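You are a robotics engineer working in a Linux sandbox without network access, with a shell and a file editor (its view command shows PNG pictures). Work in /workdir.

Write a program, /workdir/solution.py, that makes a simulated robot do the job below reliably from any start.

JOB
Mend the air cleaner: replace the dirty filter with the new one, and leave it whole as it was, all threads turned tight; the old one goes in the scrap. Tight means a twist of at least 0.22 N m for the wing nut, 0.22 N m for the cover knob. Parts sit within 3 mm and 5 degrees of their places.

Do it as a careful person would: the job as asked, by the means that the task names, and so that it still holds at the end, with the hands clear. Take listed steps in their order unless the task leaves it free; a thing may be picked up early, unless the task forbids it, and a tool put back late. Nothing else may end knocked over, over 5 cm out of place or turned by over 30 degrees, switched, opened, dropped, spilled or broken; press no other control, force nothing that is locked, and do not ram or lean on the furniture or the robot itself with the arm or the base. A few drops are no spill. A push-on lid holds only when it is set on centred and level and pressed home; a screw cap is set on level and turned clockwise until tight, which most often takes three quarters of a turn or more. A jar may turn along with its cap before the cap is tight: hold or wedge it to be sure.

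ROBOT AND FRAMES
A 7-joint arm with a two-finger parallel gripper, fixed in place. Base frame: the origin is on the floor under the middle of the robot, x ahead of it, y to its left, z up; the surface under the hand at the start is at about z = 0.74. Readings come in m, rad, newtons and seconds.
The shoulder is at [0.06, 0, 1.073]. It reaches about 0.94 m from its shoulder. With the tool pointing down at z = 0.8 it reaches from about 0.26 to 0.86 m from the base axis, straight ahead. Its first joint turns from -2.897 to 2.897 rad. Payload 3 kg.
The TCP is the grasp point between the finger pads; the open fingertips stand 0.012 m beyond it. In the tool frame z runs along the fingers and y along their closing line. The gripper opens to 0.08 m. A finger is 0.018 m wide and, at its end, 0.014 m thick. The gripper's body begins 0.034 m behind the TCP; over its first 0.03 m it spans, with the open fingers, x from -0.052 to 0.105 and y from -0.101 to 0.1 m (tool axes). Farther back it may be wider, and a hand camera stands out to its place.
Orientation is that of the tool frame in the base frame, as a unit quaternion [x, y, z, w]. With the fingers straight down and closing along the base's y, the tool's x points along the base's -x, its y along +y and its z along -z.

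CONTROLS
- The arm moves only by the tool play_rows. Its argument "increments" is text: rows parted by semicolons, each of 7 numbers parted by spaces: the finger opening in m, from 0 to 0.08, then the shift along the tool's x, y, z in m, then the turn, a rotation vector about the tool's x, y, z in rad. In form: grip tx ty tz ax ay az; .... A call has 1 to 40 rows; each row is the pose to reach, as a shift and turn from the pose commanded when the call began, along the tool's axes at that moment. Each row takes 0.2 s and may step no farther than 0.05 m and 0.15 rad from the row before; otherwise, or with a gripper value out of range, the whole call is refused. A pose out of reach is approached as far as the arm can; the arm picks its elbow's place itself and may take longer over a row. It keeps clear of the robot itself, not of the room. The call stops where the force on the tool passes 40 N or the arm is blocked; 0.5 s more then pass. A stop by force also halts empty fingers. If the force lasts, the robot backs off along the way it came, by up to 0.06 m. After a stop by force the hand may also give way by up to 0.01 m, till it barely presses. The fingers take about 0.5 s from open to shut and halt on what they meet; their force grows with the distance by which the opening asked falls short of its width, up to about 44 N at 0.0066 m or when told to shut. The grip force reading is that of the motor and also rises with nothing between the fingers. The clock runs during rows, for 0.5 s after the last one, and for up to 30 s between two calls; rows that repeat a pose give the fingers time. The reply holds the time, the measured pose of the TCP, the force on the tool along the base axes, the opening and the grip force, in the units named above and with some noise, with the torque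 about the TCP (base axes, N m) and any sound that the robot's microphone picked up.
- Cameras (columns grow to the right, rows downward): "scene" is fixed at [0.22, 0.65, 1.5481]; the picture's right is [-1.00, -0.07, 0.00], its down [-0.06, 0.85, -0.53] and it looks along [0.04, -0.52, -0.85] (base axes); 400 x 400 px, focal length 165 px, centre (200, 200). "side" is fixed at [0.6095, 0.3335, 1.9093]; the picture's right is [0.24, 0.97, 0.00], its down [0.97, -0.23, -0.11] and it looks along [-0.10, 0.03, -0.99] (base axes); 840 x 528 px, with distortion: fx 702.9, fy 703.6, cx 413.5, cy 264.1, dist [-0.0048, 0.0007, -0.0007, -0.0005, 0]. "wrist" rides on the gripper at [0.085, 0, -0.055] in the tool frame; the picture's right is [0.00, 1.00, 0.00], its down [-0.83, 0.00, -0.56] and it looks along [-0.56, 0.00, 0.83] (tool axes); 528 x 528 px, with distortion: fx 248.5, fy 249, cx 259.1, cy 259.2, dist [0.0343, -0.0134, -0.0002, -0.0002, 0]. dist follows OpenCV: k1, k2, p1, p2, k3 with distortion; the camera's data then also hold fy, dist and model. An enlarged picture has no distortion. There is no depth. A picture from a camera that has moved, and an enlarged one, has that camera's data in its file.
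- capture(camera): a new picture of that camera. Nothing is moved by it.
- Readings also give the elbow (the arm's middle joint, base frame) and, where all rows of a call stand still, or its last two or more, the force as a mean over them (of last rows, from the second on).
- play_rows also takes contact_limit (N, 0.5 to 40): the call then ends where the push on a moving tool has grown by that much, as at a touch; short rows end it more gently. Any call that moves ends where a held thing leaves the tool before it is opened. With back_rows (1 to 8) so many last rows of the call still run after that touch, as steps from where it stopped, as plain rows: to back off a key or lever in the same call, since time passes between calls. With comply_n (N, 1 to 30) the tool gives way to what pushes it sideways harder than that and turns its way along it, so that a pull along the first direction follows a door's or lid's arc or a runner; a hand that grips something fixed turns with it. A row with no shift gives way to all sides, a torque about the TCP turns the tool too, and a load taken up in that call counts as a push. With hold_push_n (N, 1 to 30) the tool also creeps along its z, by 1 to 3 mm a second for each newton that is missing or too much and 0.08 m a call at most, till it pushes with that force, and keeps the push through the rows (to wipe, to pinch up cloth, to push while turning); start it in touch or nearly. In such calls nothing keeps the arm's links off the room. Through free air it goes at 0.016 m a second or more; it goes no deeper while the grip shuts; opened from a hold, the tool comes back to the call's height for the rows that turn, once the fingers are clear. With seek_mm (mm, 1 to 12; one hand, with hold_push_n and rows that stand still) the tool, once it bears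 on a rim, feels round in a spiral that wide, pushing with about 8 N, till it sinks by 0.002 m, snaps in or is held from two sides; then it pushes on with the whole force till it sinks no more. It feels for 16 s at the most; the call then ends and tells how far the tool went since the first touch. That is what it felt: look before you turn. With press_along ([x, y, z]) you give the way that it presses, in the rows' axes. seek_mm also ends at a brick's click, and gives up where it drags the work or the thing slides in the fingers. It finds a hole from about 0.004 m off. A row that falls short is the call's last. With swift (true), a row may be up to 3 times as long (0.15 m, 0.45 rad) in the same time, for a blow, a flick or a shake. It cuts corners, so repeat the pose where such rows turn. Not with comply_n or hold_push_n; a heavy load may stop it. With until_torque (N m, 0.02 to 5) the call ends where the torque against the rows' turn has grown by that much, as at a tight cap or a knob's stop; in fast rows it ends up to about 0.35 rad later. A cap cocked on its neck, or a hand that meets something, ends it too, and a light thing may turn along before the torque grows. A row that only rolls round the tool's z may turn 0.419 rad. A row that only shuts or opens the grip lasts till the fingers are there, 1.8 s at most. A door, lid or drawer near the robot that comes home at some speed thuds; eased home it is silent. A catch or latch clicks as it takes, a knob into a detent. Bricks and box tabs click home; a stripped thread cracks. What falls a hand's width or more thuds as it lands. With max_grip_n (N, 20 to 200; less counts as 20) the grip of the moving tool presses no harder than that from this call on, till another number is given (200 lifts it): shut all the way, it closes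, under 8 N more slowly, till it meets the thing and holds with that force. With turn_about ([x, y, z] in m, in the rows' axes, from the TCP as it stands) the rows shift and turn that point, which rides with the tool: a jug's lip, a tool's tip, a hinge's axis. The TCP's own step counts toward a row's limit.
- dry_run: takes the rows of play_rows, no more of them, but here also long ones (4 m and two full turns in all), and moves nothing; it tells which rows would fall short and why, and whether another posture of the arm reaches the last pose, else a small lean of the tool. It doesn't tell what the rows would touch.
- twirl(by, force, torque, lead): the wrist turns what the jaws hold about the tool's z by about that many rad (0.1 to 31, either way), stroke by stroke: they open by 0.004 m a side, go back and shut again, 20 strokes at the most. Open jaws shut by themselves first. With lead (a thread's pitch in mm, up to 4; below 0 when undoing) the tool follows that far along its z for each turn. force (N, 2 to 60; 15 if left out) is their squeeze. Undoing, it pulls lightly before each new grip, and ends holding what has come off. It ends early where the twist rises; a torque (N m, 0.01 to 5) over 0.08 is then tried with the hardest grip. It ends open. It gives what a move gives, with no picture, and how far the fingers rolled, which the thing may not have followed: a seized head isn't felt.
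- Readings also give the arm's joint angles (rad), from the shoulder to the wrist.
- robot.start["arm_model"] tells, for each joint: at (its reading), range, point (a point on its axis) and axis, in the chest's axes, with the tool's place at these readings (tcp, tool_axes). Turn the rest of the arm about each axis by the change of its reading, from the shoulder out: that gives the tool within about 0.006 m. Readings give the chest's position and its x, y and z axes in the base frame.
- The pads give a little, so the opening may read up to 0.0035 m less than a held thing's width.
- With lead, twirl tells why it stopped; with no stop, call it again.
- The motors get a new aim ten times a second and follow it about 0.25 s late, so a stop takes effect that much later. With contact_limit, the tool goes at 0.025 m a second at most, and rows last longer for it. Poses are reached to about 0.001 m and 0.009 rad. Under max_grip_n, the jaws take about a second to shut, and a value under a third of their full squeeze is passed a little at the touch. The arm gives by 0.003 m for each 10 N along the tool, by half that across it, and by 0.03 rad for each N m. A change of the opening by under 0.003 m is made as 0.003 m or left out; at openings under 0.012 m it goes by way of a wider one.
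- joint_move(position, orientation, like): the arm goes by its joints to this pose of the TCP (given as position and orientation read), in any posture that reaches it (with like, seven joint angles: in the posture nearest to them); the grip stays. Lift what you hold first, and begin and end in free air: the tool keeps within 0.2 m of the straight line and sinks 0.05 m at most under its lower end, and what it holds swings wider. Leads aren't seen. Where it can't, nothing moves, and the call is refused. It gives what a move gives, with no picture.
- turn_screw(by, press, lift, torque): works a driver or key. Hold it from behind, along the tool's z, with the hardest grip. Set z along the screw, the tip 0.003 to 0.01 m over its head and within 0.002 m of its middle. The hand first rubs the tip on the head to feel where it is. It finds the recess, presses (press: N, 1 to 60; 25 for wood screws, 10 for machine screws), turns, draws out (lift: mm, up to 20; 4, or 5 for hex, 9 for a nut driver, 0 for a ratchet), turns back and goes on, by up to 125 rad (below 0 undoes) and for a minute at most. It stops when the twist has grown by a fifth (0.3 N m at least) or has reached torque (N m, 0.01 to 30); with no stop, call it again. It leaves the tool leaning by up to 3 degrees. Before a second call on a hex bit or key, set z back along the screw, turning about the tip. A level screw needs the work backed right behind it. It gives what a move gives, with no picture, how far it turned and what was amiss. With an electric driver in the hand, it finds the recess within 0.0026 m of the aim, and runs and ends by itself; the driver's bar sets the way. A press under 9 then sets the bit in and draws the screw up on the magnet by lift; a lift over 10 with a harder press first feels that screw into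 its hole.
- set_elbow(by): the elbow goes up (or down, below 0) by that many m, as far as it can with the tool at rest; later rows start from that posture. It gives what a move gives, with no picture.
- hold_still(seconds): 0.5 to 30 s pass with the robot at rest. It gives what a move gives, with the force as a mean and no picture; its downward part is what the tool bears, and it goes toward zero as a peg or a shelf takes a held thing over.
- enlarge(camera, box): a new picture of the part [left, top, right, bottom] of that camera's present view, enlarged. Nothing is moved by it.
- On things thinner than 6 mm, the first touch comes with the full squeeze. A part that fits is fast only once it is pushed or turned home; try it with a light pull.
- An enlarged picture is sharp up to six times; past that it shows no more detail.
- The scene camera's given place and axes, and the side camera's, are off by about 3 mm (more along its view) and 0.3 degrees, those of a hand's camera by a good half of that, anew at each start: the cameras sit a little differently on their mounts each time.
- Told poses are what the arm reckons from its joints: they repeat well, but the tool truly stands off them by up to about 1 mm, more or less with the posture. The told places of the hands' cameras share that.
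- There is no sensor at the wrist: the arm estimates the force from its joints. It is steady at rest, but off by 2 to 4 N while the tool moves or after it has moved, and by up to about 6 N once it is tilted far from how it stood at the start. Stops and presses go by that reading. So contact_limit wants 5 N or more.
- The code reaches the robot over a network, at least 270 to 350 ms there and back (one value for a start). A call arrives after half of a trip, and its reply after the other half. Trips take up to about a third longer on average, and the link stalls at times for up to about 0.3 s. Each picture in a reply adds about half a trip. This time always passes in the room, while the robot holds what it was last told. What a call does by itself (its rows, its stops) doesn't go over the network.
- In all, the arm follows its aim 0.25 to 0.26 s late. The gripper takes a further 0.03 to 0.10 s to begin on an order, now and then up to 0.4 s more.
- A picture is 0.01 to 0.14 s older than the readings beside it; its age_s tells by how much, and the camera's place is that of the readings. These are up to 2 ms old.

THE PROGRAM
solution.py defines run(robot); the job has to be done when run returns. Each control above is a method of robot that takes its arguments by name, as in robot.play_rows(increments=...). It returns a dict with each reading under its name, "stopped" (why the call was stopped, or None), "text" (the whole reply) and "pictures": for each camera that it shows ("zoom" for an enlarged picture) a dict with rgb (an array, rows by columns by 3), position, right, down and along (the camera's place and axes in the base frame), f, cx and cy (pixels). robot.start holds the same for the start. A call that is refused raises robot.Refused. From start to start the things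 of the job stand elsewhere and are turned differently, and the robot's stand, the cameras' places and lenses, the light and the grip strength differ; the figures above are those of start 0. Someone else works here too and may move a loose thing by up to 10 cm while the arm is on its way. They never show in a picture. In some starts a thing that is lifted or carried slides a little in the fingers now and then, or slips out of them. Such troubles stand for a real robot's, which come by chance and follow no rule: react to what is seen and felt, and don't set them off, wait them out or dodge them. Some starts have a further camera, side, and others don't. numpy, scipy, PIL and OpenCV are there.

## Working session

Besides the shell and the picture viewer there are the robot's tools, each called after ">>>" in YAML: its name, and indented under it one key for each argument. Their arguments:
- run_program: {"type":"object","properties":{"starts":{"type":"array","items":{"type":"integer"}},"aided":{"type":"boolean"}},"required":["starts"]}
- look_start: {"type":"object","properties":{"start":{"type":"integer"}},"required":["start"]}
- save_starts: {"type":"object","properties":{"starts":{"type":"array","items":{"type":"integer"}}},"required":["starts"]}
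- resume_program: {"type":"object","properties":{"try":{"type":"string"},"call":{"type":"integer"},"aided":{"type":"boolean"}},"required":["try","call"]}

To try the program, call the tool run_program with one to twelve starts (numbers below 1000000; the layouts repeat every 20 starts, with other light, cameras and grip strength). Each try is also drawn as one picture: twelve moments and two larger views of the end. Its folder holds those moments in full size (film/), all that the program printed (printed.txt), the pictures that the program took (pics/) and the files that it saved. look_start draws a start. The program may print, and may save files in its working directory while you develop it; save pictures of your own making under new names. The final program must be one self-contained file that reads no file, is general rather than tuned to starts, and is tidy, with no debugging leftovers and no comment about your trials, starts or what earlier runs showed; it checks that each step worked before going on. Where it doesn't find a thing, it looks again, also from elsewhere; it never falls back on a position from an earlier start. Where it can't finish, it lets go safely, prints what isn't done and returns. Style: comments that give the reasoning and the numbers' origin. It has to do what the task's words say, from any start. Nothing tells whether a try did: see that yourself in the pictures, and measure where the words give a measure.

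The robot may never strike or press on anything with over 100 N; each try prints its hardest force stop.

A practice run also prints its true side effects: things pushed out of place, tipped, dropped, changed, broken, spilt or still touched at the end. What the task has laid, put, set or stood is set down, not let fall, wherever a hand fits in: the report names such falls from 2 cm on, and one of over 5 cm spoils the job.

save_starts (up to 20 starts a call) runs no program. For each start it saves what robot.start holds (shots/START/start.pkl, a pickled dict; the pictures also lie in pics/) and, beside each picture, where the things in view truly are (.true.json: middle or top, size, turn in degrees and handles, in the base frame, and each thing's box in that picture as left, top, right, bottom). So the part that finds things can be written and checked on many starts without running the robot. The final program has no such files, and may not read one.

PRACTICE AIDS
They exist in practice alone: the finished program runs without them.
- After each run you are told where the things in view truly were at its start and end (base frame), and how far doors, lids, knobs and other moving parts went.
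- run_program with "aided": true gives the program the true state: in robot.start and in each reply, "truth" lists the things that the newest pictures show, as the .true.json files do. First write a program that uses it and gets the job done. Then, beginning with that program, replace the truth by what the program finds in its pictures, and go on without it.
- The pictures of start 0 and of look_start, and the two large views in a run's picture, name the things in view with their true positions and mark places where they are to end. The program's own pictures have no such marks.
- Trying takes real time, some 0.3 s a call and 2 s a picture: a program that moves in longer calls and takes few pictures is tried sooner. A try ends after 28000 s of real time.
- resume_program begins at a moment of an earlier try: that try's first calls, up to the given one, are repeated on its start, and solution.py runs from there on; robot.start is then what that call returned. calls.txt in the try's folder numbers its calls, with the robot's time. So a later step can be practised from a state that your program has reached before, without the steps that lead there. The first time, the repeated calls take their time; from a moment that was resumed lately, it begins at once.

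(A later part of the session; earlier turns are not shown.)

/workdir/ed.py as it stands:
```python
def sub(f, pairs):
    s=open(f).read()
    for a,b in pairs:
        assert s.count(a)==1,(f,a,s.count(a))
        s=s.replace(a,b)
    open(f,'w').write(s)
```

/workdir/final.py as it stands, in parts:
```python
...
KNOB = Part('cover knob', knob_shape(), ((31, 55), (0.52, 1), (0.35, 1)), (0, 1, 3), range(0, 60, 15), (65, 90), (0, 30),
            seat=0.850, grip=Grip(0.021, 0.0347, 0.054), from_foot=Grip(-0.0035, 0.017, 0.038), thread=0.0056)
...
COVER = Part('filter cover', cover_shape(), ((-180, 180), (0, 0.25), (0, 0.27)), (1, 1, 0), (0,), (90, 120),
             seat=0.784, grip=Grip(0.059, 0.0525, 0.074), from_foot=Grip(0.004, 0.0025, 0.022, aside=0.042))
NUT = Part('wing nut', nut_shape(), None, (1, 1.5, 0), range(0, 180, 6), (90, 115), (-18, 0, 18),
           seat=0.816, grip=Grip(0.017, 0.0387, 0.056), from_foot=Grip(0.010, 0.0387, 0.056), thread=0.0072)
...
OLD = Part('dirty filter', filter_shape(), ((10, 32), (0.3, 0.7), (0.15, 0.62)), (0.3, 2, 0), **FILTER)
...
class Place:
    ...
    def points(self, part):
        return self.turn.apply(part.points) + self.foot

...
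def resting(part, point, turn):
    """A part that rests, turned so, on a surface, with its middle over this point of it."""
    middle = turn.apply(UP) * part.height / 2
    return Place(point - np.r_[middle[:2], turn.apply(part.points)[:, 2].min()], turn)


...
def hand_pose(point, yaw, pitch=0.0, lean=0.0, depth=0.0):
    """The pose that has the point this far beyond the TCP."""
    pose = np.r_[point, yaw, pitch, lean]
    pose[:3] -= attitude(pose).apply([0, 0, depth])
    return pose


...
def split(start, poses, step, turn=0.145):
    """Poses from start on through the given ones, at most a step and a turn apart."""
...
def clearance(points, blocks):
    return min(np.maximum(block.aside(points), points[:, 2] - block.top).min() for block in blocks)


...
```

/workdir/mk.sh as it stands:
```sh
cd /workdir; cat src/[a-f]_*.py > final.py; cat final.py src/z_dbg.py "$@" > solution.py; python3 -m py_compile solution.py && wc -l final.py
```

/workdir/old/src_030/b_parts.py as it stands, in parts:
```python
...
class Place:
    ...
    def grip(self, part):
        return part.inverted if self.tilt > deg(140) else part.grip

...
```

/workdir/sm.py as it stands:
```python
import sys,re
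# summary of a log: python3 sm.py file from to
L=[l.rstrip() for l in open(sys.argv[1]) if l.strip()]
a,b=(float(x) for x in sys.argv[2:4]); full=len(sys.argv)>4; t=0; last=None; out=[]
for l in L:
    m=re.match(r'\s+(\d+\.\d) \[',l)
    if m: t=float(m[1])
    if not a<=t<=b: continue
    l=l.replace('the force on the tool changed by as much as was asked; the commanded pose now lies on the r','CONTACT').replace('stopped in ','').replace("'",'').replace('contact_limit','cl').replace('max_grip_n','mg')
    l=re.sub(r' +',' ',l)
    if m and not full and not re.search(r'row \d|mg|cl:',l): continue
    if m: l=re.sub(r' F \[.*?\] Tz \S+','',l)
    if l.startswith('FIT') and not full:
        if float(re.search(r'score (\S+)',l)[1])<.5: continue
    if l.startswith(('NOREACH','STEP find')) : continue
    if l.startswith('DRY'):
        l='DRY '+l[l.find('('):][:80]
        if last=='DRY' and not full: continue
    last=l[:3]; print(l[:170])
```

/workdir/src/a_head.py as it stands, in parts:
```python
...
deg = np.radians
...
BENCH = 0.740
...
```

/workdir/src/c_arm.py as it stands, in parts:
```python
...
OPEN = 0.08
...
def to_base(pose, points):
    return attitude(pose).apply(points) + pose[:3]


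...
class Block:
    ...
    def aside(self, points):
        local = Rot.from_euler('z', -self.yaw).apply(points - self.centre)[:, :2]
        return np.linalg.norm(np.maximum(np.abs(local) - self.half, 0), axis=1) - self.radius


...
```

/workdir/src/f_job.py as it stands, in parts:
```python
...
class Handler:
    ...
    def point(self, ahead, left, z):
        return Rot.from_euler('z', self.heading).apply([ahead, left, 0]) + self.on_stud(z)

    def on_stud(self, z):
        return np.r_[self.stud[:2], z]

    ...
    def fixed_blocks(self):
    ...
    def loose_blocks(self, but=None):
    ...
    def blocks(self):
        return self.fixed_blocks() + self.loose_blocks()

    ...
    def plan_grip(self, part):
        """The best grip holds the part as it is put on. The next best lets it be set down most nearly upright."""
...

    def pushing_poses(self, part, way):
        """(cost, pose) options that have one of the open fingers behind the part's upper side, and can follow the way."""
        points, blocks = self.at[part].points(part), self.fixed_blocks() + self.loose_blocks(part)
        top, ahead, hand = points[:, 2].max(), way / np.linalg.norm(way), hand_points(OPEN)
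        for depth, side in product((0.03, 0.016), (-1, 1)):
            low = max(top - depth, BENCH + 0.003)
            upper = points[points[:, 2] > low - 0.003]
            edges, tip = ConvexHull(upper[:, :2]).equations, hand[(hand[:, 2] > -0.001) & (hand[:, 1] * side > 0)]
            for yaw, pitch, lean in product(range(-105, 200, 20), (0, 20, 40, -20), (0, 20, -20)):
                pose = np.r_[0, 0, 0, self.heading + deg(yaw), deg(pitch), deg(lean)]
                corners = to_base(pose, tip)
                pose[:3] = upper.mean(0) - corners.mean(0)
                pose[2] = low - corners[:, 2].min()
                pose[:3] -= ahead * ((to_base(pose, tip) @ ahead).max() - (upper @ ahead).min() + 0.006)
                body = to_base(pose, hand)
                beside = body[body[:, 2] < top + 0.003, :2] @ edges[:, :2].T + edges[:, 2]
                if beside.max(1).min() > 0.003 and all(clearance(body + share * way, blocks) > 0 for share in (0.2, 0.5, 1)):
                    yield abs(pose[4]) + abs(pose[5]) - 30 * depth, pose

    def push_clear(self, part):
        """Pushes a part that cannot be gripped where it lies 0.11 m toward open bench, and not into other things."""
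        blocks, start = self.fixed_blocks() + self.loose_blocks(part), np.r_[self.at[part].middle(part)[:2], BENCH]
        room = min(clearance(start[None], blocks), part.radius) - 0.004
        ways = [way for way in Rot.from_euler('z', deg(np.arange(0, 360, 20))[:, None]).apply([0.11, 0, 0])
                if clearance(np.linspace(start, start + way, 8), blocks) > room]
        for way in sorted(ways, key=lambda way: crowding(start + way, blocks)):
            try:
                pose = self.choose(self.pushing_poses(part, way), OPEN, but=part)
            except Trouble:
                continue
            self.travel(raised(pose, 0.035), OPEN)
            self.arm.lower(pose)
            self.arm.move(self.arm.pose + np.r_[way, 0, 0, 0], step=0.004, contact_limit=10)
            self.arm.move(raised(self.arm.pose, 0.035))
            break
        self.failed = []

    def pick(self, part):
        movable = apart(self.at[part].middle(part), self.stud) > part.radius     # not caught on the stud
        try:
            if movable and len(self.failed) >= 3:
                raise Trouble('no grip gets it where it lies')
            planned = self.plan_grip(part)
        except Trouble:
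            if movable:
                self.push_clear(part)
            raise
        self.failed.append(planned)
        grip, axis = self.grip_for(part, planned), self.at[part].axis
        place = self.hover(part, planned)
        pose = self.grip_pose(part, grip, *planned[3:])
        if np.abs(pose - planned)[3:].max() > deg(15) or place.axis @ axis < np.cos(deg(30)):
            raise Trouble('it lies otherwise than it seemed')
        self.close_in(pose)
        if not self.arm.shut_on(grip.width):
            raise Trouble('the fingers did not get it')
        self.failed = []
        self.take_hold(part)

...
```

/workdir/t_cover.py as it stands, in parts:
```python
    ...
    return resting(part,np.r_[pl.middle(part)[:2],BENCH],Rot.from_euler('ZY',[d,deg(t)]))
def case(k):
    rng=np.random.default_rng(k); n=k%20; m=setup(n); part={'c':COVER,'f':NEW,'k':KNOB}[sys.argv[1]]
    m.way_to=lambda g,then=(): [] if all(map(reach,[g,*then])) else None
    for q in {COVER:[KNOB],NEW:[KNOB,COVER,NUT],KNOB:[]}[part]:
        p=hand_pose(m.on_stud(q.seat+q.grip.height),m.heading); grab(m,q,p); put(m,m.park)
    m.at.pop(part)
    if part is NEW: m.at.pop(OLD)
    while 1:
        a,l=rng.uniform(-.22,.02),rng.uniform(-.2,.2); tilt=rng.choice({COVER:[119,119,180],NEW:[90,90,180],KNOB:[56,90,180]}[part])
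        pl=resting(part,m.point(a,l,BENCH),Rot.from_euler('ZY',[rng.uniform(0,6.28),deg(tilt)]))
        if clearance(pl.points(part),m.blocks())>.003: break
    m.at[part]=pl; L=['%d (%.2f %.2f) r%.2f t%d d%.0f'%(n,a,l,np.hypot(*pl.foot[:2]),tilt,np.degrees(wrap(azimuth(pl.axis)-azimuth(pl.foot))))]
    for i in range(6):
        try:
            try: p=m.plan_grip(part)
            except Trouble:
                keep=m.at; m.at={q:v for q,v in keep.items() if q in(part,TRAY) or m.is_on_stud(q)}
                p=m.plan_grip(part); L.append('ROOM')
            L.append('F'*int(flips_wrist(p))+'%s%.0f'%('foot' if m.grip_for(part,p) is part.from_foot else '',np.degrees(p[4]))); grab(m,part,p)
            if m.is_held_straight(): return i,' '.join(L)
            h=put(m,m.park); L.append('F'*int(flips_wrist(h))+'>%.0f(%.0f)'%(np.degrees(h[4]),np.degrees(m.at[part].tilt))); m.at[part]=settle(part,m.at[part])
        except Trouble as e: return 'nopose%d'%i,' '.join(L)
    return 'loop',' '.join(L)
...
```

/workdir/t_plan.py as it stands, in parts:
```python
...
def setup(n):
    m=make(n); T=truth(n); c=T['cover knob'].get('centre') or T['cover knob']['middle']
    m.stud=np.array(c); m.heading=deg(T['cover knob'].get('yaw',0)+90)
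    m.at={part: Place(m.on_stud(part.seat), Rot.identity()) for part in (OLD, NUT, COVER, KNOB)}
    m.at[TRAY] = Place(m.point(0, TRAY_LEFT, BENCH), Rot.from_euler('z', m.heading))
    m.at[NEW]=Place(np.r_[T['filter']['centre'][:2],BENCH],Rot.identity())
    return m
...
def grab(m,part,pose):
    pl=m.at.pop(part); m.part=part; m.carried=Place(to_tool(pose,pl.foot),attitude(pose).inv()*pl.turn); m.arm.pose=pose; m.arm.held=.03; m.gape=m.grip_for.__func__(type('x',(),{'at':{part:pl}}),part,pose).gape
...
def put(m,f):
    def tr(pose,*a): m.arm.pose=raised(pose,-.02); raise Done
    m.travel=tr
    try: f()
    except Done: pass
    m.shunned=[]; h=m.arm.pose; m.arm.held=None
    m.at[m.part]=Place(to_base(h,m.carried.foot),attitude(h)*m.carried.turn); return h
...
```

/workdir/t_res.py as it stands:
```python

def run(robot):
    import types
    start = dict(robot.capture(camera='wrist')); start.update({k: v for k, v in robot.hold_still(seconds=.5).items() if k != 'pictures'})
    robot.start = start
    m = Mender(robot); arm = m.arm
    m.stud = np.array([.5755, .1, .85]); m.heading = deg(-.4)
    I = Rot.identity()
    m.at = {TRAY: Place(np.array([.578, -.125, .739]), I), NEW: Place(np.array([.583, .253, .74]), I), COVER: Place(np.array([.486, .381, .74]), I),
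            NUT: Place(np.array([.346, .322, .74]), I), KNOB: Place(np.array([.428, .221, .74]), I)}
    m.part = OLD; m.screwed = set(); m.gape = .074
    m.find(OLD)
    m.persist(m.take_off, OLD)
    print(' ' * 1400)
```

```bash
cd /workdir && cat > t_near.py <<'EOF'
exec(open('t_cover.py').read().split("def case(k)")[0])
import os
if os.environ.get('SLIM'):
    @lru_cache
    def hand_points(opening):
        boxes = [((-0.009, 0.009), (side * opening / 2, side * (opening / 2 + 0.018)), (-0.034, 0.012)) for side in (-1, 1)]
        boxes += [((-0.02, 0.02), (-0.07, 0.07), (-0.048, -0.034)), ((-0.04, 0.04), (-0.101, 0.101), (-0.10, -0.048)),
              ((0.052, 0.105), (-0.035, 0.035), (-0.08, -0.052)),
              ((-0.052, 0.052), (-0.052, 0.052), (-0.25, -0.046))]
        grids = [np.meshgrid(*[np.linspace(a, b, 2 + int(abs(b - a) / 0.015)) for a, b in box]) for box in boxes]
        return np.vstack([np.stack(grid, -1).reshape(-1, 3) for grid in grids])
def case(k):
    rng=np.random.default_rng(k); n=k%20; m=setup(n); part={'c':COVER,'f':OLD,'k':KNOB,'n':NUT}[sys.argv[1]]
    m.way_to=lambda g,then=(): [] if all(map(reach,[g,*then])) else None
    for q in {COVER:[KNOB],OLD:[KNOB,COVER,NUT],KNOB:[],NUT:[KNOB,COVER]}[part]:
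        p=hand_pose(m.on_stud(q.seat+q.grip.height),m.heading); grab(m,q,p); put(m,m.park)
    m.at.pop(part)
    while 1:
        a,l=rng.uniform(-.11,.09),rng.uniform(-.16,.16); tilt=rng.choice({COVER:[0,119,119,180],OLD:[0,90,90,180],KNOB:[0,56,90,180],NUT:[0,90,115]}[part])
        pl=resting(part,m.point(a,l,BENCH),Rot.from_euler('ZY',[rng.uniform(0,6.28),deg(tilt)]))
        if clearance(pl.points(part),m.blocks())>0: break
    m.at[part]=pl; L=['%d (%.2f %.2f) r%.2f t%d'%(n,a,l,np.hypot(*pl.foot[:2]),tilt)]
    for i in range(4):
        try: m.plan_grip(part); return i,' '.join(L)
        except Trouble: pass
        moved=[]
        m.travel=lambda p,o=None: setattr(m.arm,'pose',p); m.arm.lower=lambda p: setattr(m.arm,'pose',p)
        m.arm.move=lambda p,**k: moved.append(p-m.arm.pose)
        m.push_clear(part)
        if not moved: return 'stuck%d'%i,' '.join(L)
        m.at[part].foot=m.at[part].foot+moved[0][:3]*.93; L.append(str(np.round(Rot.from_euler('z',-m.heading).apply(moved[0][:3])[:2],2)))
    return 'loop',' '.join(L)
with Pool(8) as P: Rs=P.map(case,range(int(sys.argv[2])))
print(Counter(r[0] for r in Rs))
for r in Rs:
    if isinstance(r[0],str) or r[0]>1: print(*r)
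EOF
nproc; time python3 t_near.py f 120; SLIM=1 python3 t_near.py f 120
```

```text
2
Counter({0: 94, 1: 18, 'stuck0': 5, 2: 3})
2 9 (0.03 0.13) r0.74 t90 [-0.11 -0.03] [-0.08  0.08]
stuck0 16 (0.08 0.16) r0.88 t90
stuck0 10 (0.05 0.12) r0.71 t0
stuck0 15 (-0.01 0.08) r0.77 t0
2 16 (0.05 0.16) r0.88 t90 [-0.09 -0.06] [-0.09 -0.06]
stuck0 10 (0.03 -0.07) r0.64 t90
2 9 (-0.00 0.11) r0.69 t90 [-0.09 -0.06] [-0.09 -0.06]
stuck0 18 (0.08 0.14) r0.74 t90
Counter({0: 97, 1: 19, 2: 2, 'stuck0': 2})
2 9 (0.03 0.13) r0.74 t90 [-0.11 -0.03] [-0.08  0.08]
stuck0 16 (0.08 0.16) r0.88 t90
stuck0 10 (0.03 -0.07) r0.64 t90
2 9 (-0.00 0.11) r0.69 t90 [-0.09 -0.06] [-0.09 -0.06]
real	2m2.219s
user	3m59.438s
sys	0m0.480s
```

>>> resume_program:
  try: "034_start62"
  call: 191
  aided: true

```text
start 62: the program crashed; ended at 794 s after 297 calls; force stops 0; side effects: none; picture: runs/037_start62/film.png
truly, at the start (base frame, m): filter middle [0.583, 0.253, 0.756], turned -9.0 degrees; filter cover middle [0.575, 0.1, 0.817], turned -90.0 degrees; cover knob middle [0.575, 0.1, 0.862], turned -90.0 degrees; scrap top [0.575, -0.125, 0.744], turned -90.0 degrees
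truly, at the end (base frame, m): filter middle [0.583, 0.253, 0.756], turned -9.0 degrees; filter cover middle [0.486, 0.381, 0.773], turned -90.0 degrees; wing nut middle [0.346, 0.322, 0.749], turned -94.0 degrees; cover knob middle [0.428, 0.221, 0.752], turned 155.0 degrees; dirty filter middle [0.589, 0.024, 0.756], turned -132.0 degrees; scrap top [0.575, -0.125, 0.744], turned -90.0 degrees; scrap tray middle [0.575, -0.125, 0.755], turned -90.0 degrees
 truetilt 0 yaw -0
FIT 76 dirty filter 1 score 0.70 [0.5927 0.0224 0.7373] tilt 0.6 ERR [ 3.8 -1.6 -2.7] truetilt 0 yaw 0
STEP take_off dirty filter 773.0
STEP find scrap tray 773.0
    776.2 [0.3454 0.1014 1.0501] [-0.3  0.   0. ]  -> [0.3451, 0.1012, 1.0496] F [0.0, 2.2, -1.7] Tz -0.26 g 0.08 0.1 q [18 15 65  7]  
    777.2 [0.3454 0.1014 1.08  ] [-0.3  0.   0. ]  -> [0.3449, 0.1012, 1.0798] F [-1.2, 0.7, 1.0] Tz -0.09 g 0.08 0.0 q [17 14 70  7]  
UNWOUND 778.3 [-0.001 -0.    -0.001  0.003  0.    -0.   ] [0.002, -0.85, 0.3, 2.752, 0.239, 1.227, 0.126]
    781.4 [0.3455 0.1016 1.02  ] [-0.4  0.   0. ]  -> [0.3458, 0.102, 1.0203] F [-1.1, 1.3, -0.2] Tz -0.15 g 0.08 0.0 q [19 16 60  8]  
FIT 78 dirty filter 1 score 0.70 [0.5929 0.0222 0.7371] tilt 0.5 ERR [ 4.  -1.8 -2.9] truetilt 0 yaw 0
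FIT 79 scrap tray 30 score 0.73 [ 0.5789 -0.127   0.7362] tilt 1.1 ERR [ 4.1 -2.2 -3.8] truetilt 0 yaw -1
CHOSE [0.592 0.021 0.768] [ 60. -20.   0.] room 0.000
    788.5 [0.5845 0.0074 0.8101] [ 59.6 -20.    0. ]  -> [0.5849, 0.008, 0.8101] F [-2.0, 1.2, 1.2] Tz -0.08 g 0.0739 0.2 q [   3   51   20 -106]  
FIT 80 dirty filter 1 score 0.74 [0.5913 0.0242 0.7387] tilt 1.0 ERR [ 2.4  0.5 -1.3] truetilt 0 yaw 0
    790.2 [0.5845 0.0128 0.8023] [ 59.6 -20.    0. ]  -> [0.5845, 0.0121, 0.8028] F [-2.1, -0.1, 1.7] Tz 0.08 g 0.0739 0.0 q [   4   52   19 -107]  
    792.4 [0.5905 0.0231 0.7694] [ 59.6 -20.    0. ] {'contact_limit': 5} -> [0.5878, 0.0187, 0.7856] F [-0.8, 1.2, 1.7] Tz -0.04 g 0.0739 0.0 q [   6   55   17 -110] stopped in row 7: the force on the tool changed by as much as was asked; the commanded pose now lies on the ro 
    793.7 [0.5905 0.0231 0.7694] [ 59.6 -20.    0. ] {'contact_limit': 5} -> [0.588, 0.0185, 0.7856] F [-2.6, 1.0, 1.4] Tz -0.12 g 0.0739 0.1 q [   6   55   17 -110] stopped in row 2: the force on the tool changed by as much as was asked; the commanded pose now lies on the ro 
dirty filter: something is in the way of the fingers
Traceback (most recent call last):
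  File "solution.py", line 1609, in run
    m.persist(m.take_off, OLD)
    ~~~~~~~~~^^^^^^^^^^^^^^^^^
  File "solution.py", line 1494, in persist
    raise GiveUp('the %s gave trouble again and again' % part.name)
<run_path>.GiveUp: the dirty filter gave trouble again and again
```

```bash
cd /workdir && python3 sm.py runs/037_start62/printed.txt 455 795 | grep -v "UNWOUND\|scrap\|STEP take" | cut -c1-170 | head -70; grep -A8 "STEP push" runs/037_start62/printed.txt | cut -c1-150 | head -24
```

```text
FIT 6 dirty filter 1 score 0.81 [0.616 0.024 0.7532] tilt 39.8 ERR [ 4.8 -1.8 -3.5] truetilt 40 yaw 0
STEP push_clear dirty filter 460.4
CHOSE [ 0.65 -0.024 0.793] [ 15. -20. 0.] room 0.000
 470.7 [ 0.6495 -0.0239 0.7934] [ 14.6 -20. 0. ] {cl: 5} -> [0.6501, -0.0237, 0.7942] g 0.08 0.0 q [ 12 14 0 -32]
 477.2 [ 0.5395 -0.0239 0.7934] [ 14.6 -20. 0. ] {cl: 10} -> [0.54, -0.0232, 0.7939] g 0.08 0.1 q [ 23 12 -12 -34]
dirty filter: no pose of the hand reaches it
FIT 12 dirty filter 2 score 0.69 [0.5919 0.0227 0.7382] tilt 0.7 ERR [ 3.1 -1.4 -1.8] truetilt 0 yaw 0
FIT 14 dirty filter 1 score 0.69 [0.5928 0.0222 0.7373] tilt 0.5 ERR [ 3.9 -1.8 -2.7] truetilt 0 yaw 0
CHOSE [0.592 0.021 0.768] [ 60. -20. 0.] room 0.000
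FIT 16 dirty filter 1 score 0.74 [0.5912 0.0243 0.7385] tilt 1.0 ERR [ 2.3 0.5 -1.5] truetilt 0 yaw 0
 510.3 [0.5904 0.0232 0.7692] [ 59.6 -20. 0. ] {cl: 5} -> [0.5868, 0.0178, 0.7853] g 0.0739 0.2 q [ 2 57 19 -111] row 6: CONTACTo
 511.6 [0.5904 0.0232 0.7692] [ 59.6 -20. 0. ] {cl: 5} -> [0.5871, 0.0178, 0.7853] g 0.0737 0.0 q [ 2 57 19 -111] row 2: CONTACTo
dirty filter: something is in the way of the fingers
FIT 19 dirty filter 1 score 0.70 [0.5927 0.0222 0.7373] tilt 0.6 ERR [ 3.8 -1.8 -2.7] truetilt 0 yaw 0
FIT 21 dirty filter 1 score 0.70 [0.5927 0.0221 0.737 ] tilt 0.5 ERR [ 3.8 -1.9 -3. ] truetilt 0 yaw 0
CHOSE [0.592 0.021 0.768] [ 60. -20. 0.] room 0.000
FIT 23 dirty filter 1 score 0.73 [0.5914 0.0242 0.7386] tilt 1.0 ERR [ 2.5 0.5 -1.4] truetilt 0 yaw 0
 541.4 [0.5906 0.0232 0.7693] [ 59.6 -20. 0. ] {cl: 5} -> [0.5873, 0.0183, 0.7855] g 0.0739 0.0 q [ 3 56 19 -111] row 6: CONTACTo
 542.6 [0.5906 0.0232 0.7693] [ 59.6 -20. 0. ] {cl: 5} -> [0.5875, 0.0182, 0.7855] g 0.0739 0.0 q [ 3 56 19 -111] row 2: CONTACTo
dirty filter: something is in the way of the fingers
FIT 26 dirty filter 1 score 0.70 [0.5927 0.0224 0.7374] tilt 0.5 ERR [ 3.9 -1.7 -2.6] truetilt 0 yaw 0
FIT 28 dirty filter 1 score 0.70 [0.5928 0.0222 0.7371] tilt 0.5 ERR [ 4. -1.8 -2.9] truetilt 0 yaw 0
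CHOSE [0.592 0.021 0.768] [ 60. -20. 0.] room 0.000
FIT 30 dirty filter 1 score 0.73 [0.5914 0.024 0.7387] tilt 0.9 ERR [ 2.4 0.3 -1.3] truetilt 0 yaw 0
 572.3 [0.5906 0.0229 0.7694] [ 59.6 -20. 0. ] {cl: 5} -> [0.5878, 0.0177, 0.7855] g 0.0739 0.1 q [ 4 55 18 -110] row 6: CONTACTo
 573.6 [0.5906 0.0229 0.7694] [ 59.6 -20. 0. ] {cl: 5} -> [0.5879, 0.0177, 0.7855] g 0.0739 0.0 q [ 5 55 18 -110] row 2: CONTACTo
dirty filter: something is in the way of the fingers
FIT 33 dirty filter 1 score 0.70 [0.5925 0.0222 0.7374] tilt 0.6 ERR [ 3.7 -1.8 -2.6] truetilt 0 yaw 0
FIT 35 dirty filter 1 score 0.70 [0.5926 0.0221 0.7374] tilt 0.6 ERR [ 3.8 -1.9 -2.6] truetilt 0 yaw 0
STEP push_clear dirty filter 592.4
dirty filter: no grip gets it where it lies
FIT 38 dirty filter 1 score 0.69 [0.5929 0.0221 0.7371] tilt 0.5 ERR [ 4. -2. -2.9] truetilt 0 yaw 0
FIT 40 dirty filter 1 score 0.70 [0.5929 0.0222 0.7368] tilt 0.5 ERR [ 4.1 -1.9 -3.2] truetilt 0 yaw 0
CHOSE [0.592 0.021 0.768] [ 60. -20. 0.] room 0.000
FIT 42 dirty filter 1 score 0.73 [0.5914 0.0242 0.739 ] tilt 0.9 ERR [ 2.5 0.4 -1. ] truetilt 0 yaw 0
 621.2 [0.5907 0.0231 0.7697] [ 59.6 -20. 0. ] {cl: 5} -> [0.587, 0.0181, 0.7852] g 0.0737 0.1 q [ 3 57 18 -111] row 6: CONTACTo
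 622.5 [0.5907 0.0231 0.7697] [ 59.6 -20. 0. ] {cl: 5} -> [0.5871, 0.018, 0.7852] g 0.0739 0.0 q [ 3 57 18 -111] row 2: CONTACTo
dirty filter: something is in the way of the fingers
FIT 45 dirty filter 1 score 0.68 [0.5926 0.0221 0.7371] tilt 0.5 ERR [ 3.7 -1.9 -2.9] truetilt 0 yaw 0
FIT 47 dirty filter 1 score 0.70 [0.5928 0.0222 0.7372] tilt 0.6 ERR [ 4. -1.9 -2.9] truetilt 0 yaw 0
CHOSE [0.592 0.021 0.768] [ 60. -20. 0.] room 0.000
FIT 49 dirty filter 1 score 0.75 [0.5915 0.0242 0.7387] tilt 0.9 ERR [ 2.5 0.4 -1.3] truetilt 0 yaw 0
 652.1 [0.5907 0.0231 0.7694] [ 59.6 -20. 0. ] {cl: 5} -> [0.5888, 0.0187, 0.7859] g 0.0737 0.0 q [ 5 55 17 -109] row 6: CONTACTo
 653.4 [0.5907 0.0231 0.7694] [ 59.6 -20. 0. ] {cl: 5} -> [0.5887, 0.0186, 0.7859] g 0.0739 0.0 q [ 5 55 18 -109] row 2: CONTACTo
dirty filter: something is in the way of the fingers
FIT 51 dirty filter 1 score 0.69 [0.5927 0.0222 0.7377] tilt 0.5 ERR [ 3.8 -1.9 -2.3] truetilt 0 yaw 0
FIT 53 dirty filter 1 score 0.70 [0.5927 0.0223 0.7371] tilt 0.6 ERR [ 3.9 -1.7 -2.9] truetilt 0 yaw 0
CHOSE [0.592 0.021 0.768] [ 60. -20. 0.] room 0.000
FIT 55 dirty filter 1 score 0.74 [0.5915 0.0241 0.7388] tilt 1.0 ERR [ 2.5 0.4 -1.2] truetilt 0 yaw 0
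 682.3 [0.5907 0.0231 0.7695] [ 59.6 -20. 0. ] {cl: 5} -> [0.5876, 0.0174, 0.7855] g 0.0739 0.1 q [ 2 56 18 -110] row 7: CONTACTo
 683.6 [0.5907 0.0231 0.7695] [ 59.6 -20. 0. ] {cl: 5} -> [0.5881, 0.0173, 0.7855] g 0.0737 0.0 q [ 3 56 18 -110] row 2: CONTACTo
dirty filter: something is in the way of the fingers
FIT 57 dirty filter 1 score 0.69 [0.5928 0.0222 0.7373] tilt 0.6 ERR [ 4. -1.9 -2.7] truetilt 0 yaw 0
FIT 59 dirty filter 1 score 0.70 [0.5929 0.0224 0.7371] tilt 0.4 ERR [ 4. -1.7 -2.9] truetilt 0 yaw 0
STEP push_clear dirty filter 701.6
dirty filter: no grip gets it where it lies
FIT 63 dirty filter 1 score 0.70 [0.593 0.0224 0.7373] tilt 0.5 ERR [ 4.1 -1.6 -2.7] truetilt 0 yaw 0
FIT 65 dirty filter 1 score 0.70 [0.5931 0.0223 0.7372] tilt 0.5 ERR [ 4.2 -1.8 -2.8] truetilt 0 yaw 0
CHOSE [0.592 0.021 0.768] [ 60. -20. 0.] room 0.000
FIT 67 dirty filter 1 score 0.74 [0.5914 0.0242 0.7387] tilt 0.9 ERR [ 2.4 0.5 -1.3] truetilt 0 yaw 0
 731.0 [0.5906 0.0232 0.7694] [ 59.6 -20. 0. ] {cl: 5} -> [0.5875, 0.0185, 0.7856] g 0.0739 0.0 q [ 3 57 19 -111] row 6: CONTACTo
 732.2 [0.5906 0.0232 0.7694] [ 59.6 -20. 0. ] {cl: 5} -> [0.5876, 0.0184, 0.7856] g 0.0739 0.0 q [ 3 57 19 -111] row 2: CONTACTo
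dirty filter: something is in the way of the fingers
FIT 69 dirty filter 1 score 0.70 [0.5924 0.0226 0.7372] tilt 0.6 ERR [ 3.6 -1.4 -2.8] truetilt 0 yaw 0
FIT 71 dirty filter 1 score 0.70 [0.5928 0.0225 0.737 ] tilt 0.5 ERR [ 3.9 -1.5 -3. ] truetilt 0 yaw 0
CHOSE [0.592 0.021 0.768] [ 60. -20. 0.] room 0.000
FIT 73 dirty filter 1 score 0.73 [0.5913 0.0243 0.7388] tilt 1.0 ERR [ 2.4 0.6 -1.2] truetilt 0 yaw 0
 761.2 [0.5905 0.0232 0.7695] [ 59.6 -20. 0. ] {cl: 5} -> [0.5876, 0.0184, 0.7855] g 0.0739 0.0 q [ 4 56 18 -110] row 7: CONTACTo
 762.5 [0.5905 0.0232 0.7695] [ 59.6 -20. 0. ] {cl: 5} -> [0.5876, 0.0183, 0.7855] g 0.0739 0.1 q [ 5 56 18 -110] row 2: CONTACTo
dirty filter: something is in the way of the fingers
STEP push_clear dirty filter 460.4
CHOSE [ 0.65  -0.024  0.793] [ 15. -20.   0.] room 0.000
    468.1 [ 0.6495 -0.0239  0.8284] [ 14.6 -20.    0. ]  -> [0.6502, -0.024, 0.8293] F [-1.9, 1.5, 0.2] Tz -0.02 g 0.08 0.2 q [ 12  14   4 -32]  
    470.7 [ 0.6495 -0.0239  0.7934] [ 14.6 -20.    0. ] {'contact_limit': 5} -> [0.6501, -0.0237, 0.7942] F [-0.4, -0.1, 1.4] Tz -0.03 g 0.08 0.0 q [ 
    477.2 [ 0.5395 -0.0239  0.7934] [ 14.6 -20.    0. ] {'contact_limit': 10} -> [0.54, -0.0232, 0.7939] F [-1.3, 0.4, -1.5] Tz -0.08 g 0.08 0.1 q [ 2
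    478.2 [ 0.5395 -0.0239  0.8284] [ 14.6 -20.    0. ]  -> [0.5397, -0.0233, 0.8282] F [-0.3, -0.4, -0.1] Tz 0.03 g 0.08 0.0 q [ 27  12  -7 -32]  
dirty filter: no pose of the hand reaches it
    479.5 [ 0.5395 -0.0239  0.8284] [ 14.6 -20.    0. ]  -> [0.5399, -0.0233, 0.8283] F [-0.4, -0.2, 0.1] Tz 0.03 g 0.0739 0.1 q [ 27  12  -7 -32]  
STEP find dirty filter 479.5
--
STEP push_clear dirty filter 592.4
dirty filter: no grip gets it where it lies
    596.5 [0.3456 0.1016 1.0199] [-0.4  0.   0. ]  -> [0.3457, 0.1016, 1.0199] F [-0.7, 1.3, -0.8] Tz -0.05 g 0.0739 0.1 q [17 14 59  9]  
STEP find dirty filter 596.5
    597.6 [0.3456 0.1016 1.0499] [-0.4  0.   0. ]  -> [0.3452, 0.1013, 1.0501] F [-2.2, 1.5, -0.8] Tz 0.0 g 0.0739 0.0 q [16 12 65  9]  
    598.6 [0.3456 0.1016 1.08  ] [-0.4  0.   0. ]  -> [0.3457, 0.1013, 1.0802] F [-0.1, 1.0, 0.2] Tz -0.02 g 0.0739 0.0 q [15 12 70  9]  
UNWOUND 599.7 [ 0.    -0.    -0.    -0.001  0.002  0.   ] [0.052, -0.836, 0.257, 2.751, 0.202, 1.22, 0.161]
    602.8 [0.3455 0.1016 1.02  ] [-0.4  0.   0. ]  -> [0.3458, 0.1018, 1.0199] F [-0.3, 1.3, 0.5] Tz -0.01 g 0.08 0.0 q [16 13 59  9]  
FIT 38 dirty filter 1 score 0.69 [0.5929 0.0221 0.7371] tilt 0.5 ERR [ 4.  -2.  -2.9] truetilt 0 yaw 0
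--
STEP push_clear dirty filter 701.6
dirty filter: no grip gets it where it lies
    705.6 [0.3452 0.1019 1.0201] [-0.4 -0.  -0.1]  -> [0.3447, 0.1023, 1.0202] F [-0.6, 1.8, 0.8] Tz -0.05 g 0.0739 0.1 q [18 15 59  8]  
STEP find dirty filter 705.6
```

```bash
cd /workdir && python3 t_plan.py > t1.txt; python3 - <<'EOF'
from ed import sub
s=open('src/f_job.py').read()
a=s.index('    def pushing_poses(self'); b=s.index('    def push_clear(self')
s=s[:a]+'''    def pushing_poses(self, part, way):
        """(cost, pose) options in which one of the open fingers can take the part along the way.

        Best, it reaches down behind the part; if there is no room for that, it presses on its top."""
        points, blocks = self.at[part].points(part), self.fixed_blocks() + self.loose_blocks(part)
        top, ahead, hand = points[:, 2].max(), way / np.linalg.norm(way), hand_points(OPEN)
        for (depth, behind), side in product(((0.03, True), (0.016, True), (0.005, False)), (-1, 1)):
            low = max(top - depth, BENCH + 0.003)
            upper = points[points[:, 2] > low - 0.003]
            edges, tip = ConvexHull(upper[:, :2]).equations, hand[(hand[:, 2] > -0.001) & (hand[:, 1] * side > 0)]
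            for yaw, pitch, lean in product(range(-105, 200, 20), (0, 20, 40, -20), (0, 20, -20)):
                pose = np.r_[0, 0, 0, self.heading + deg(yaw), deg(pitch), deg(lean)]
                corners = to_base(pose, tip)
                pose[:3] = np.r_[(upper.mean(0) - corners.mean(0))[:2], low - corners[:, 2].min()]
                if behind:
                    pose[:3] -= ahead * ((to_base(pose, tip) @ ahead).max() - (upper @ ahead).min() + 0.006)
                body = to_base(pose, hand)
                gap = (body[body[:, 2] < top + 0.003, :2] @ edges[:, :2].T + edges[:, 2]).max(1).min()
                if (gap > 0.003 or not behind) and all(clearance(body + share * way, blocks) > 0 for share in (0.2, 0.5, 1)):
                    yield abs(pose[4]) + abs(pose[5]) - 30 * depth + 6 * (not behind), pose

'''+s[b:]
open('src/f_job.py','w').write(s)
sub('src/f_job.py',[("step=0.004, contact_limit=10)","step=0.004, contact_limit=20)"),("len(self.failed) >= 3","len(self.failed) >= 2")])
sub('src/c_arm.py',[('''        local = Rot.from_euler('z', -self.yaw).apply(points - self.centre)[:, :2]
        return np.linalg.norm(np.maximum(np.abs(local) - self.half, 0), axis=1) - self.radius
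''','''        """How far points are from it as seen from above; below zero within it."""
        beyond = np.abs(Rot.from_euler('z', -self.yaw).apply(points - self.centre)[:, :2]) - self.half
        return np.linalg.norm(np.maximum(beyond, 0), axis=1) + np.minimum(beyond.max(1), 0) - self.radius
'''),
('''    boxes = [((-0.009, 0.009), (side * opening / 2, side * (opening / 2 + 0.018)), (-0.034, 0.012)) for side in (-1, 1)]
    boxes += [((-0.04, 0.04), (-0.101, 0.101), (-0.10, -0.034)),
''','''    boxes = [((-0.009, 0.009), (side * opening / 2, side * (opening / 2 + thickness)), length)
             for side in (-1, 1) for thickness, length in ((0.016, (-0.012, 0.012)), (0.03, (-0.034, -0.022)))]
    boxes += [((-0.02, 0.02), (-0.07, 0.07), (-0.048, -0.034)),
              ((-0.04, 0.04), (-0.101, 0.101), (-0.10, -0.048)),
''')])
EOF
sh mk.sh t_res.py; python3 t_plan.py > t2.txt; paste -d'\n' t1.txt t2.txt | head -12 | cut -c1-230;  python3 t_near.py f 80
```

```text
1532 final.py
 0 r.61 |.015/.009 r.55 [0 0] |.017/.015 r.70 [0 0] |.007/.005 r.56 [0 0] |-.003/.030 r.57 [150  35] |[165  35] r.51 .019 |[0 0] r.56 .045 |[0 0] r.70 .068 |[0 0] r.55 .045
 0 r.61 |.015/.009 r.55 [0 0] |.017/.015 r.70 [0 0] |.007/.005 r.56 [0 0] |-.006/.032 r.57 [150  35] |[165  35] r.51 .020 |[0 0] r.56 .045 |[0 0] r.70 .074 |[0 0] r.55 .045
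 1 r.78 |.015/.009 r.61 [0 0] |.017/.015 r.61 [0 0] |.008/.002 r.56 [165  35] |-.003/.054 r.79 [135  35] |[135  35] r.67 .037 |[-15   0] r.56 .031 |[0 0] r.61 .068 |[0 0] r.61 .067
 1 r.78 |.015/.009 r.61 [0 0] |.017/.015 r.61 [0 0] |.006/.003 r.56 [-30 -20] |-.006/.065 r.79 [135  35] |[150  35] r.67 .030 |[-30   0] r.56 .046 |[0 0] r.61 .072 |[0 0] r.61 .067
 2 r.58 |.015/.009 r.48 [0 0] |.017/.015 r.62 [0 0] |.007/.005 r.48 [-15   0] |-.003/.047 r.59 [135  35] |[135  35] r.63 .018 |[-15   0] r.48 .033 |[0 0] r.62 .068 |[0 0] r.48 .065
 2 r.58 |.015/.009 r.48 [0 0] |.017/.015 r.62 [0 0] |.007/.005 r.48 [0 0] |-.006/.057 r.59 [135  35] |[135  35] r.63 .018 |[0 0] r.48 .040 |[0 0] r.62 .080 |[0 0] r.48 .065
 3 r.69 |.015/.009 r.51 [0 0] |.017/.015 r.50 [0 0] |.008/.002 r.49 [120  35] |-.003/.054 r.68 [135  35] |[120  35] r.65 .034 |[-60   0] r.49 .022 |[0 0] r.50 .068 |[0 0] r.51 .067
 3 r.69 |.015/.009 r.51 [0 0] |.017/.015 r.50 [0 0] |.006/.003 r.49 [-45 -20] |-.006/.065 r.68 [135  35] |[120  35] r.65 .041 |[-45   0] r.49 .035 |[0 0] r.50 .068 |[0 0] r.51 .067
 4 r.63 |.015/.009 r.71 [0 0] |.017/.015 r.48 [0 0] |.008/.002 r.59 [135  35] |-.003/.013 r.63 [135  35] |[150  35] r.56 .042 |[-45   0] r.59 .069 |[0 0] r.48 .054 |[0 0] r.71 .088
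 4 r.63 |.015/.009 r.71 [0 0] |.017/.015 r.48 [0 0] |.006/.003 r.59 [-45 -20] |-.006/.024 r.63 [135  35] |[150  35] r.56 .042 |[-45   0] r.59 .069 |[0 0] r.48 .054 |[0 0] r.71 .088
 5 r.68 |.015/.009 r.51 [0 0] |.017/.015 r.72 [0 0] |.008/.002 r.50 [120  35] |-.003/.054 r.68 [135  35] |[165  35] r.57 .027 |[-60   0] r.50 .022 |[0 0] r.72 .102 |[0 0] r.51 .067
 5 r.68 |.015/.009 r.51 [0 0] |.017/.015 r.72 [0 0] |.006/.003 r.50 [-45 -20] |-.006/.065 r.68 [135  35] |[165  35] r.57 .033 |[-45   0] r.50 .035 |[0 0] r.72 .102 |[0 0] r.51 .067
Counter({0: 62, 1: 18})
```

>>> resume_program:
  try: "034_start62"
  call: 191
  aided: true

```text
start 62: the program ran to its end; ended at 732 s after 193 calls; force stops 0; side effects: none; picture: runs/038_start62/film.png
truly, at the start (base frame, m): filter middle [0.583, 0.253, 0.756], turned -9.0 degrees; filter cover middle [0.575, 0.1, 0.817], turned -90.0 degrees; cover knob middle [0.575, 0.1, 0.862], turned -90.0 degrees; scrap top [0.575, -0.125, 0.744], turned -90.0 degrees
truly, at the end (base frame, m): filter middle [0.583, 0.253, 0.756], turned -9.0 degrees; filter cover middle [0.486, 0.381, 0.773], turned -90.0 degrees; wing nut middle [0.346, 0.322, 0.749], turned -94.0 degrees; cover knob middle [0.428, 0.221, 0.752], turned 155.0 degrees; dirty filter middle [0.579, -0.127, 0.76], turned -161.0 degrees; scrap top [0.575, -0.125, 0.744], turned -90.0 degrees; scrap tray middle [0.575, -0.125, 0.755], turned -90.0 degrees
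] tilt 0.8 ERR [ 2.2  0.3 -1.4] truetilt 0 yaw 0
INHAND [-0.4 -1.1 29.8] [-0.5  0.3]
CHOSE [ 0.58  -0.127  0.774] [30. -0.  0.] room 0.018
    725.6 [ 0.58   -0.1265  0.794 ] [29.6 -0.5  0. ]  -> [0.5793, -0.1268, 0.7939] F [0.2, 0.2, -0.9] Tz -0.11 g 0.0545 37.9 q [ -2   3  23 -45]  
FIT 47 dirty filter 7 score 0.73 [ 0.5808 -0.1277  0.7639] tilt 0.2 ERR [ 2.8 -0.6 -1.6] truetilt 1 yaw 0
INHAND [-0.5 -1.1 29.9] [-0.5  0.1]
    728.8 [ 0.58   -0.1265  0.762 ] [29.6 -0.5  0. ] {'contact_limit': 5} -> [0.58, -0.1272, 0.7724] F [-1.4, 0.3, 0.5] Tz -0.06 g 0.0542 37.8 q [ -2   3  21 -46] stopped in row 7: the force on the tool changed by as much as was asked; the commanded pose now lies on the ro 
    730.1 [ 0.5799 -0.1266  0.7724] [29.6 -0.5  0. ]  -> [0.58, -0.1272, 0.7724] F [-1.6, 0.4, 0.5] Tz -0.07 g 0.0742 0.1 q [ -2   3  21 -46]  
    731.3 [ 0.5796 -0.1268  0.8174] [29.6 -0.5  0. ]  -> [0.5798, -0.1269, 0.8174] F [-1.2, 1.1, -0.2] Tz 0.02 g 0.0742 0.0 q [ -2   2  26 -45]  
FIT 48 dirty filter 1 score 0.82 [ 0.5809 -0.128   0.7419] tilt 0.5 ERR [ 2.  -0.9 -2.1] truetilt 0 yaw 0
```

```bash
cd /workdir && python3 sm.py runs/038_start62/printed.txt 455 725 | grep -v "UNWOUND\|scrap\|STEP take" | cut -c1-150 | head -70
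```

```text
FIT 6 dirty filter 1 score 0.80 [0.616 0.024 0.7531] tilt 39.7 ERR [ 4.8 -1.7 -3.6] truetilt 40 yaw 0
STEP push_clear dirty filter 461.2
CHOSE [0.596 0.004 0.777] [115. 0. 20.] room -0.001
 473.8 [0.5965 0.0038 0.7767] [114.6 0. 20. ] {cl: 5} -> [0.5971, 0.0034, 0.7773] g 0.08 0.1 q [ 20 51 -3 -164]
 480.3 [0.4865 0.0038 0.7767] [114.6 0. 20. ] {cl: 20} -> [0.4873, 0.0031, 0.7767] g 0.08 0.0 q [ 50 47 -21 -168]
dirty filter: no pose of the hand reaches it
FIT 12 dirty filter 2 score 0.72 [0.5895 0.022 0.7375] tilt 0.5 ERR [ 3.7 -1. -2.5] truetilt 0 yaw 0
FIT 14 dirty filter 1 score 0.73 [0.5899 0.022 0.737 ] tilt 0.5 ERR [ 4. -1.1 -3. ] truetilt 0 yaw 0
STEP push_clear dirty filter 505.0
CHOSE [0.546 0.002 0.776] [115. 0. 0.] room 0.017
 516.9 [0.5465 0.0019 0.7762] [114.6 0. -0. ] {cl: 5} -> [0.5471, 0.0025, 0.7845] g 0.08 0.1 q [ -3 4 18 -118] row 9: CONTACTo
 518.4 [0.5465 0.0019 0.7762] [114.6 0. 0. ] {cl: 5} -> [0.5473, 0.0025, 0.7842] g 0.08 0.1 q [ -3 4 17 -118] row 3: CONTACTo
 524.9 [0.4365 0.0019 0.7842] [114.6 -0. 0. ] {cl: 20} -> [0.4364, 0.0028, 0.7847] g 0.08 0.0 q [ -2 3 8 -117]
dirty filter: no pose of the hand reaches it
FIT 18 dirty filter 1 score 0.75 [0.5833 0.0222 0.7367] tilt 0.4 ERR [ 4.4 -1.8 -3.3] truetilt 0 yaw 0
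FIT 20 dirty filter 1 score 0.75 [0.5835 0.0219 0.7365] tilt 0.4 ERR [ 4.5 -2.2 -3.5] truetilt 0 yaw 0
STEP push_clear dirty filter 545.7
CHOSE [0.54 0.002 0.776] [115. 0. 0.] room 0.019
 557.4 [0.5399 0.0017 0.7756] [114.6 0. 0. ] {cl: 5} -> [0.5408, 0.0015, 0.7844] g 0.08 0.1 q [ -3 4 17 -117] row 9: CONTACTo
 558.7 [0.5399 0.0017 0.7756] [114.6 0. 0. ] {cl: 5} -> [0.5411, 0.0016, 0.7844] g 0.08 0.1 q [ -3 4 17 -117] row 2: CONTACTo
 565.2 [0.43 0.0017 0.7844] [114.6 0. 0. ] {cl: 20} -> [0.4307, 0.001, 0.7846] g 0.08 0.0 q [ -2 3 7 -116]
dirty filter: no pose of the hand reaches it
FIT 24 dirty filter 1 score 0.74 [0.5828 0.0225 0.7361] tilt 0.4 ERR [ 4.9 -1.6 -3.9] truetilt 0 yaw 0
FIT 26 dirty filter 1 score 0.74 [0.5828 0.0226 0.7364] tilt 0.4 ERR [ 4.8 -1.5 -3.6] truetilt 0 yaw 0
STEP push_clear dirty filter 586.0
CHOSE [0.539 0.002 0.776] [115. 0. 0.] room 0.018
 598.0 [0.5392 0.0025 0.7756] [114.6 -0. 0. ] {cl: 5} -> [0.5404, 0.0033, 0.7843] g 0.08 0.1 q [ -3 4 17 -117] row 9: CONTACTo
 599.2 [0.5392 0.0025 0.7756] [114.6 0. 0. ] {cl: 5} -> [0.5405, 0.0027, 0.7844] g 0.08 0.0 q [ -3 4 17 -117] row 2: CONTACTo
 605.7 [0.4293 0.0025 0.7844] [114.6 0. 0. ] {cl: 20} -> [0.4302, 0.0025, 0.7838] g 0.08 0.0 q [ -2 3 7 -117]
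dirty filter: no pose of the hand reaches it
FIT 30 dirty filter 1 score 0.73 [0.5829 0.0225 0.7361] tilt 0.3 ERR [ 5. -1.6 -3.9] truetilt 0 yaw 0
FIT 32 dirty filter 1 score 0.75 [0.5829 0.0223 0.7365] tilt 0.4 ERR [ 5. -1.7 -3.5] truetilt 0 yaw 0
STEP push_clear dirty filter 626.1
CHOSE [0.539 0.002 0.776] [115. 0. 0.] room 0.018
 638.0 [0.5394 0.0022 0.7757] [114.6 0. 0. ] {cl: 5} -> [0.5395, 0.0028, 0.7844] g 0.08 0.0 q [ -3 4 18 -118] row 9: CONTACTo
 639.2 [0.5394 0.0022 0.7757] [114.6 0. 0. ] {cl: 5} -> [0.54, 0.0029, 0.7844] g 0.08 0.1 q [ -3 4 18 -118] row 2: CONTACTo
 645.7 [0.4294 0.0023 0.7844] [114.6 -0. -0. ] {cl: 20} -> [0.4294, 0.003, 0.7844] g 0.08 0.0 q [ -1 4 7 -117]
dirty filter: no pose of the hand reaches it
FIT 36 dirty filter 1 score 0.76 [0.5811 0.0223 0.7366] tilt 0.4 ERR [ 4.2 -1.8 -3.4] truetilt 0 yaw 0
FIT 38 dirty filter 1 score 0.76 [0.5812 0.0225 0.7363] tilt 0.4 ERR [ 4.3 -1.6 -3.7] truetilt 0 yaw 0
STEP push_clear dirty filter 666.8
CHOSE [0.538 0.002 0.775] [115. 0. 0.] room 0.017
 678.6 [0.5377 0.0024 0.7755] [114.6 0. 0. ] {cl: 5} -> [0.539, 0.0039, 0.7843] g 0.08 0.1 q [ -3 5 17 -118] row 9: CONTACTo
 680.0 [0.5377 0.0024 0.7755] [114.6 0. 0. ] {cl: 5} -> [0.5387, 0.0039, 0.7843] g 0.08 0.0 q [ -3 5 17 -118] row 3: CONTACTo
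 686.4 [0.4278 0.0025 0.7843] [114.6 -0. 0. ] {cl: 20} -> [0.4288, 0.0036, 0.7844] g 0.08 0.0 q [ -2 4 7 -117]
dirty filter: no pose of the hand reaches it
FIT 41 dirty filter 1 score 0.77 [0.5795 0.0226 0.7362] tilt 0.4 ERR [ 4.6 -1.5 -3.8] truetilt 0 yaw 0
FIT 43 dirty filter 1 score 0.77 [0.5794 0.0227 0.7364] tilt 0.4 ERR [ 4.5 -1.4 -3.6] truetilt 0 yaw 0
CHOSE [0.58 0.023 0.767] [60. 0. 0.] room -0.000
FIT 45 dirty filter 1 score 0.79 [0.5771 0.0246 0.7381] tilt 0.4 ERR [ 2.1 0.7 -1.9] truetilt 0 yaw 0
 717.0 [0.5771 0.0248 0.7691] [59.6 0. 0. ] {cl: 5} -> [0.577, 0.0244, 0.7687] g 0.0739 0.1 q [ 4 -6 19 -53]
 718.8 [0.5771 0.0248 0.7691] [59.6 0. 0. ] {mg: 200} -> [0.577, 0.0244, 0.7687] g 0.0545 38.0 q [ 4 -6 19 -53]
FIT 46 dirty filter 7 score 0.72 [0.5782 0.0241 0.7386] tilt 0.8 ERR [ 2.2 0.3 -1.4] truetilt 0 yaw 0
INHAND [-0.4 -1.1 29.8] [-0.5 0.3]
CHOSE [ 0.58 -0.127 0.774] [30. -0. 0.] room 0.018
```

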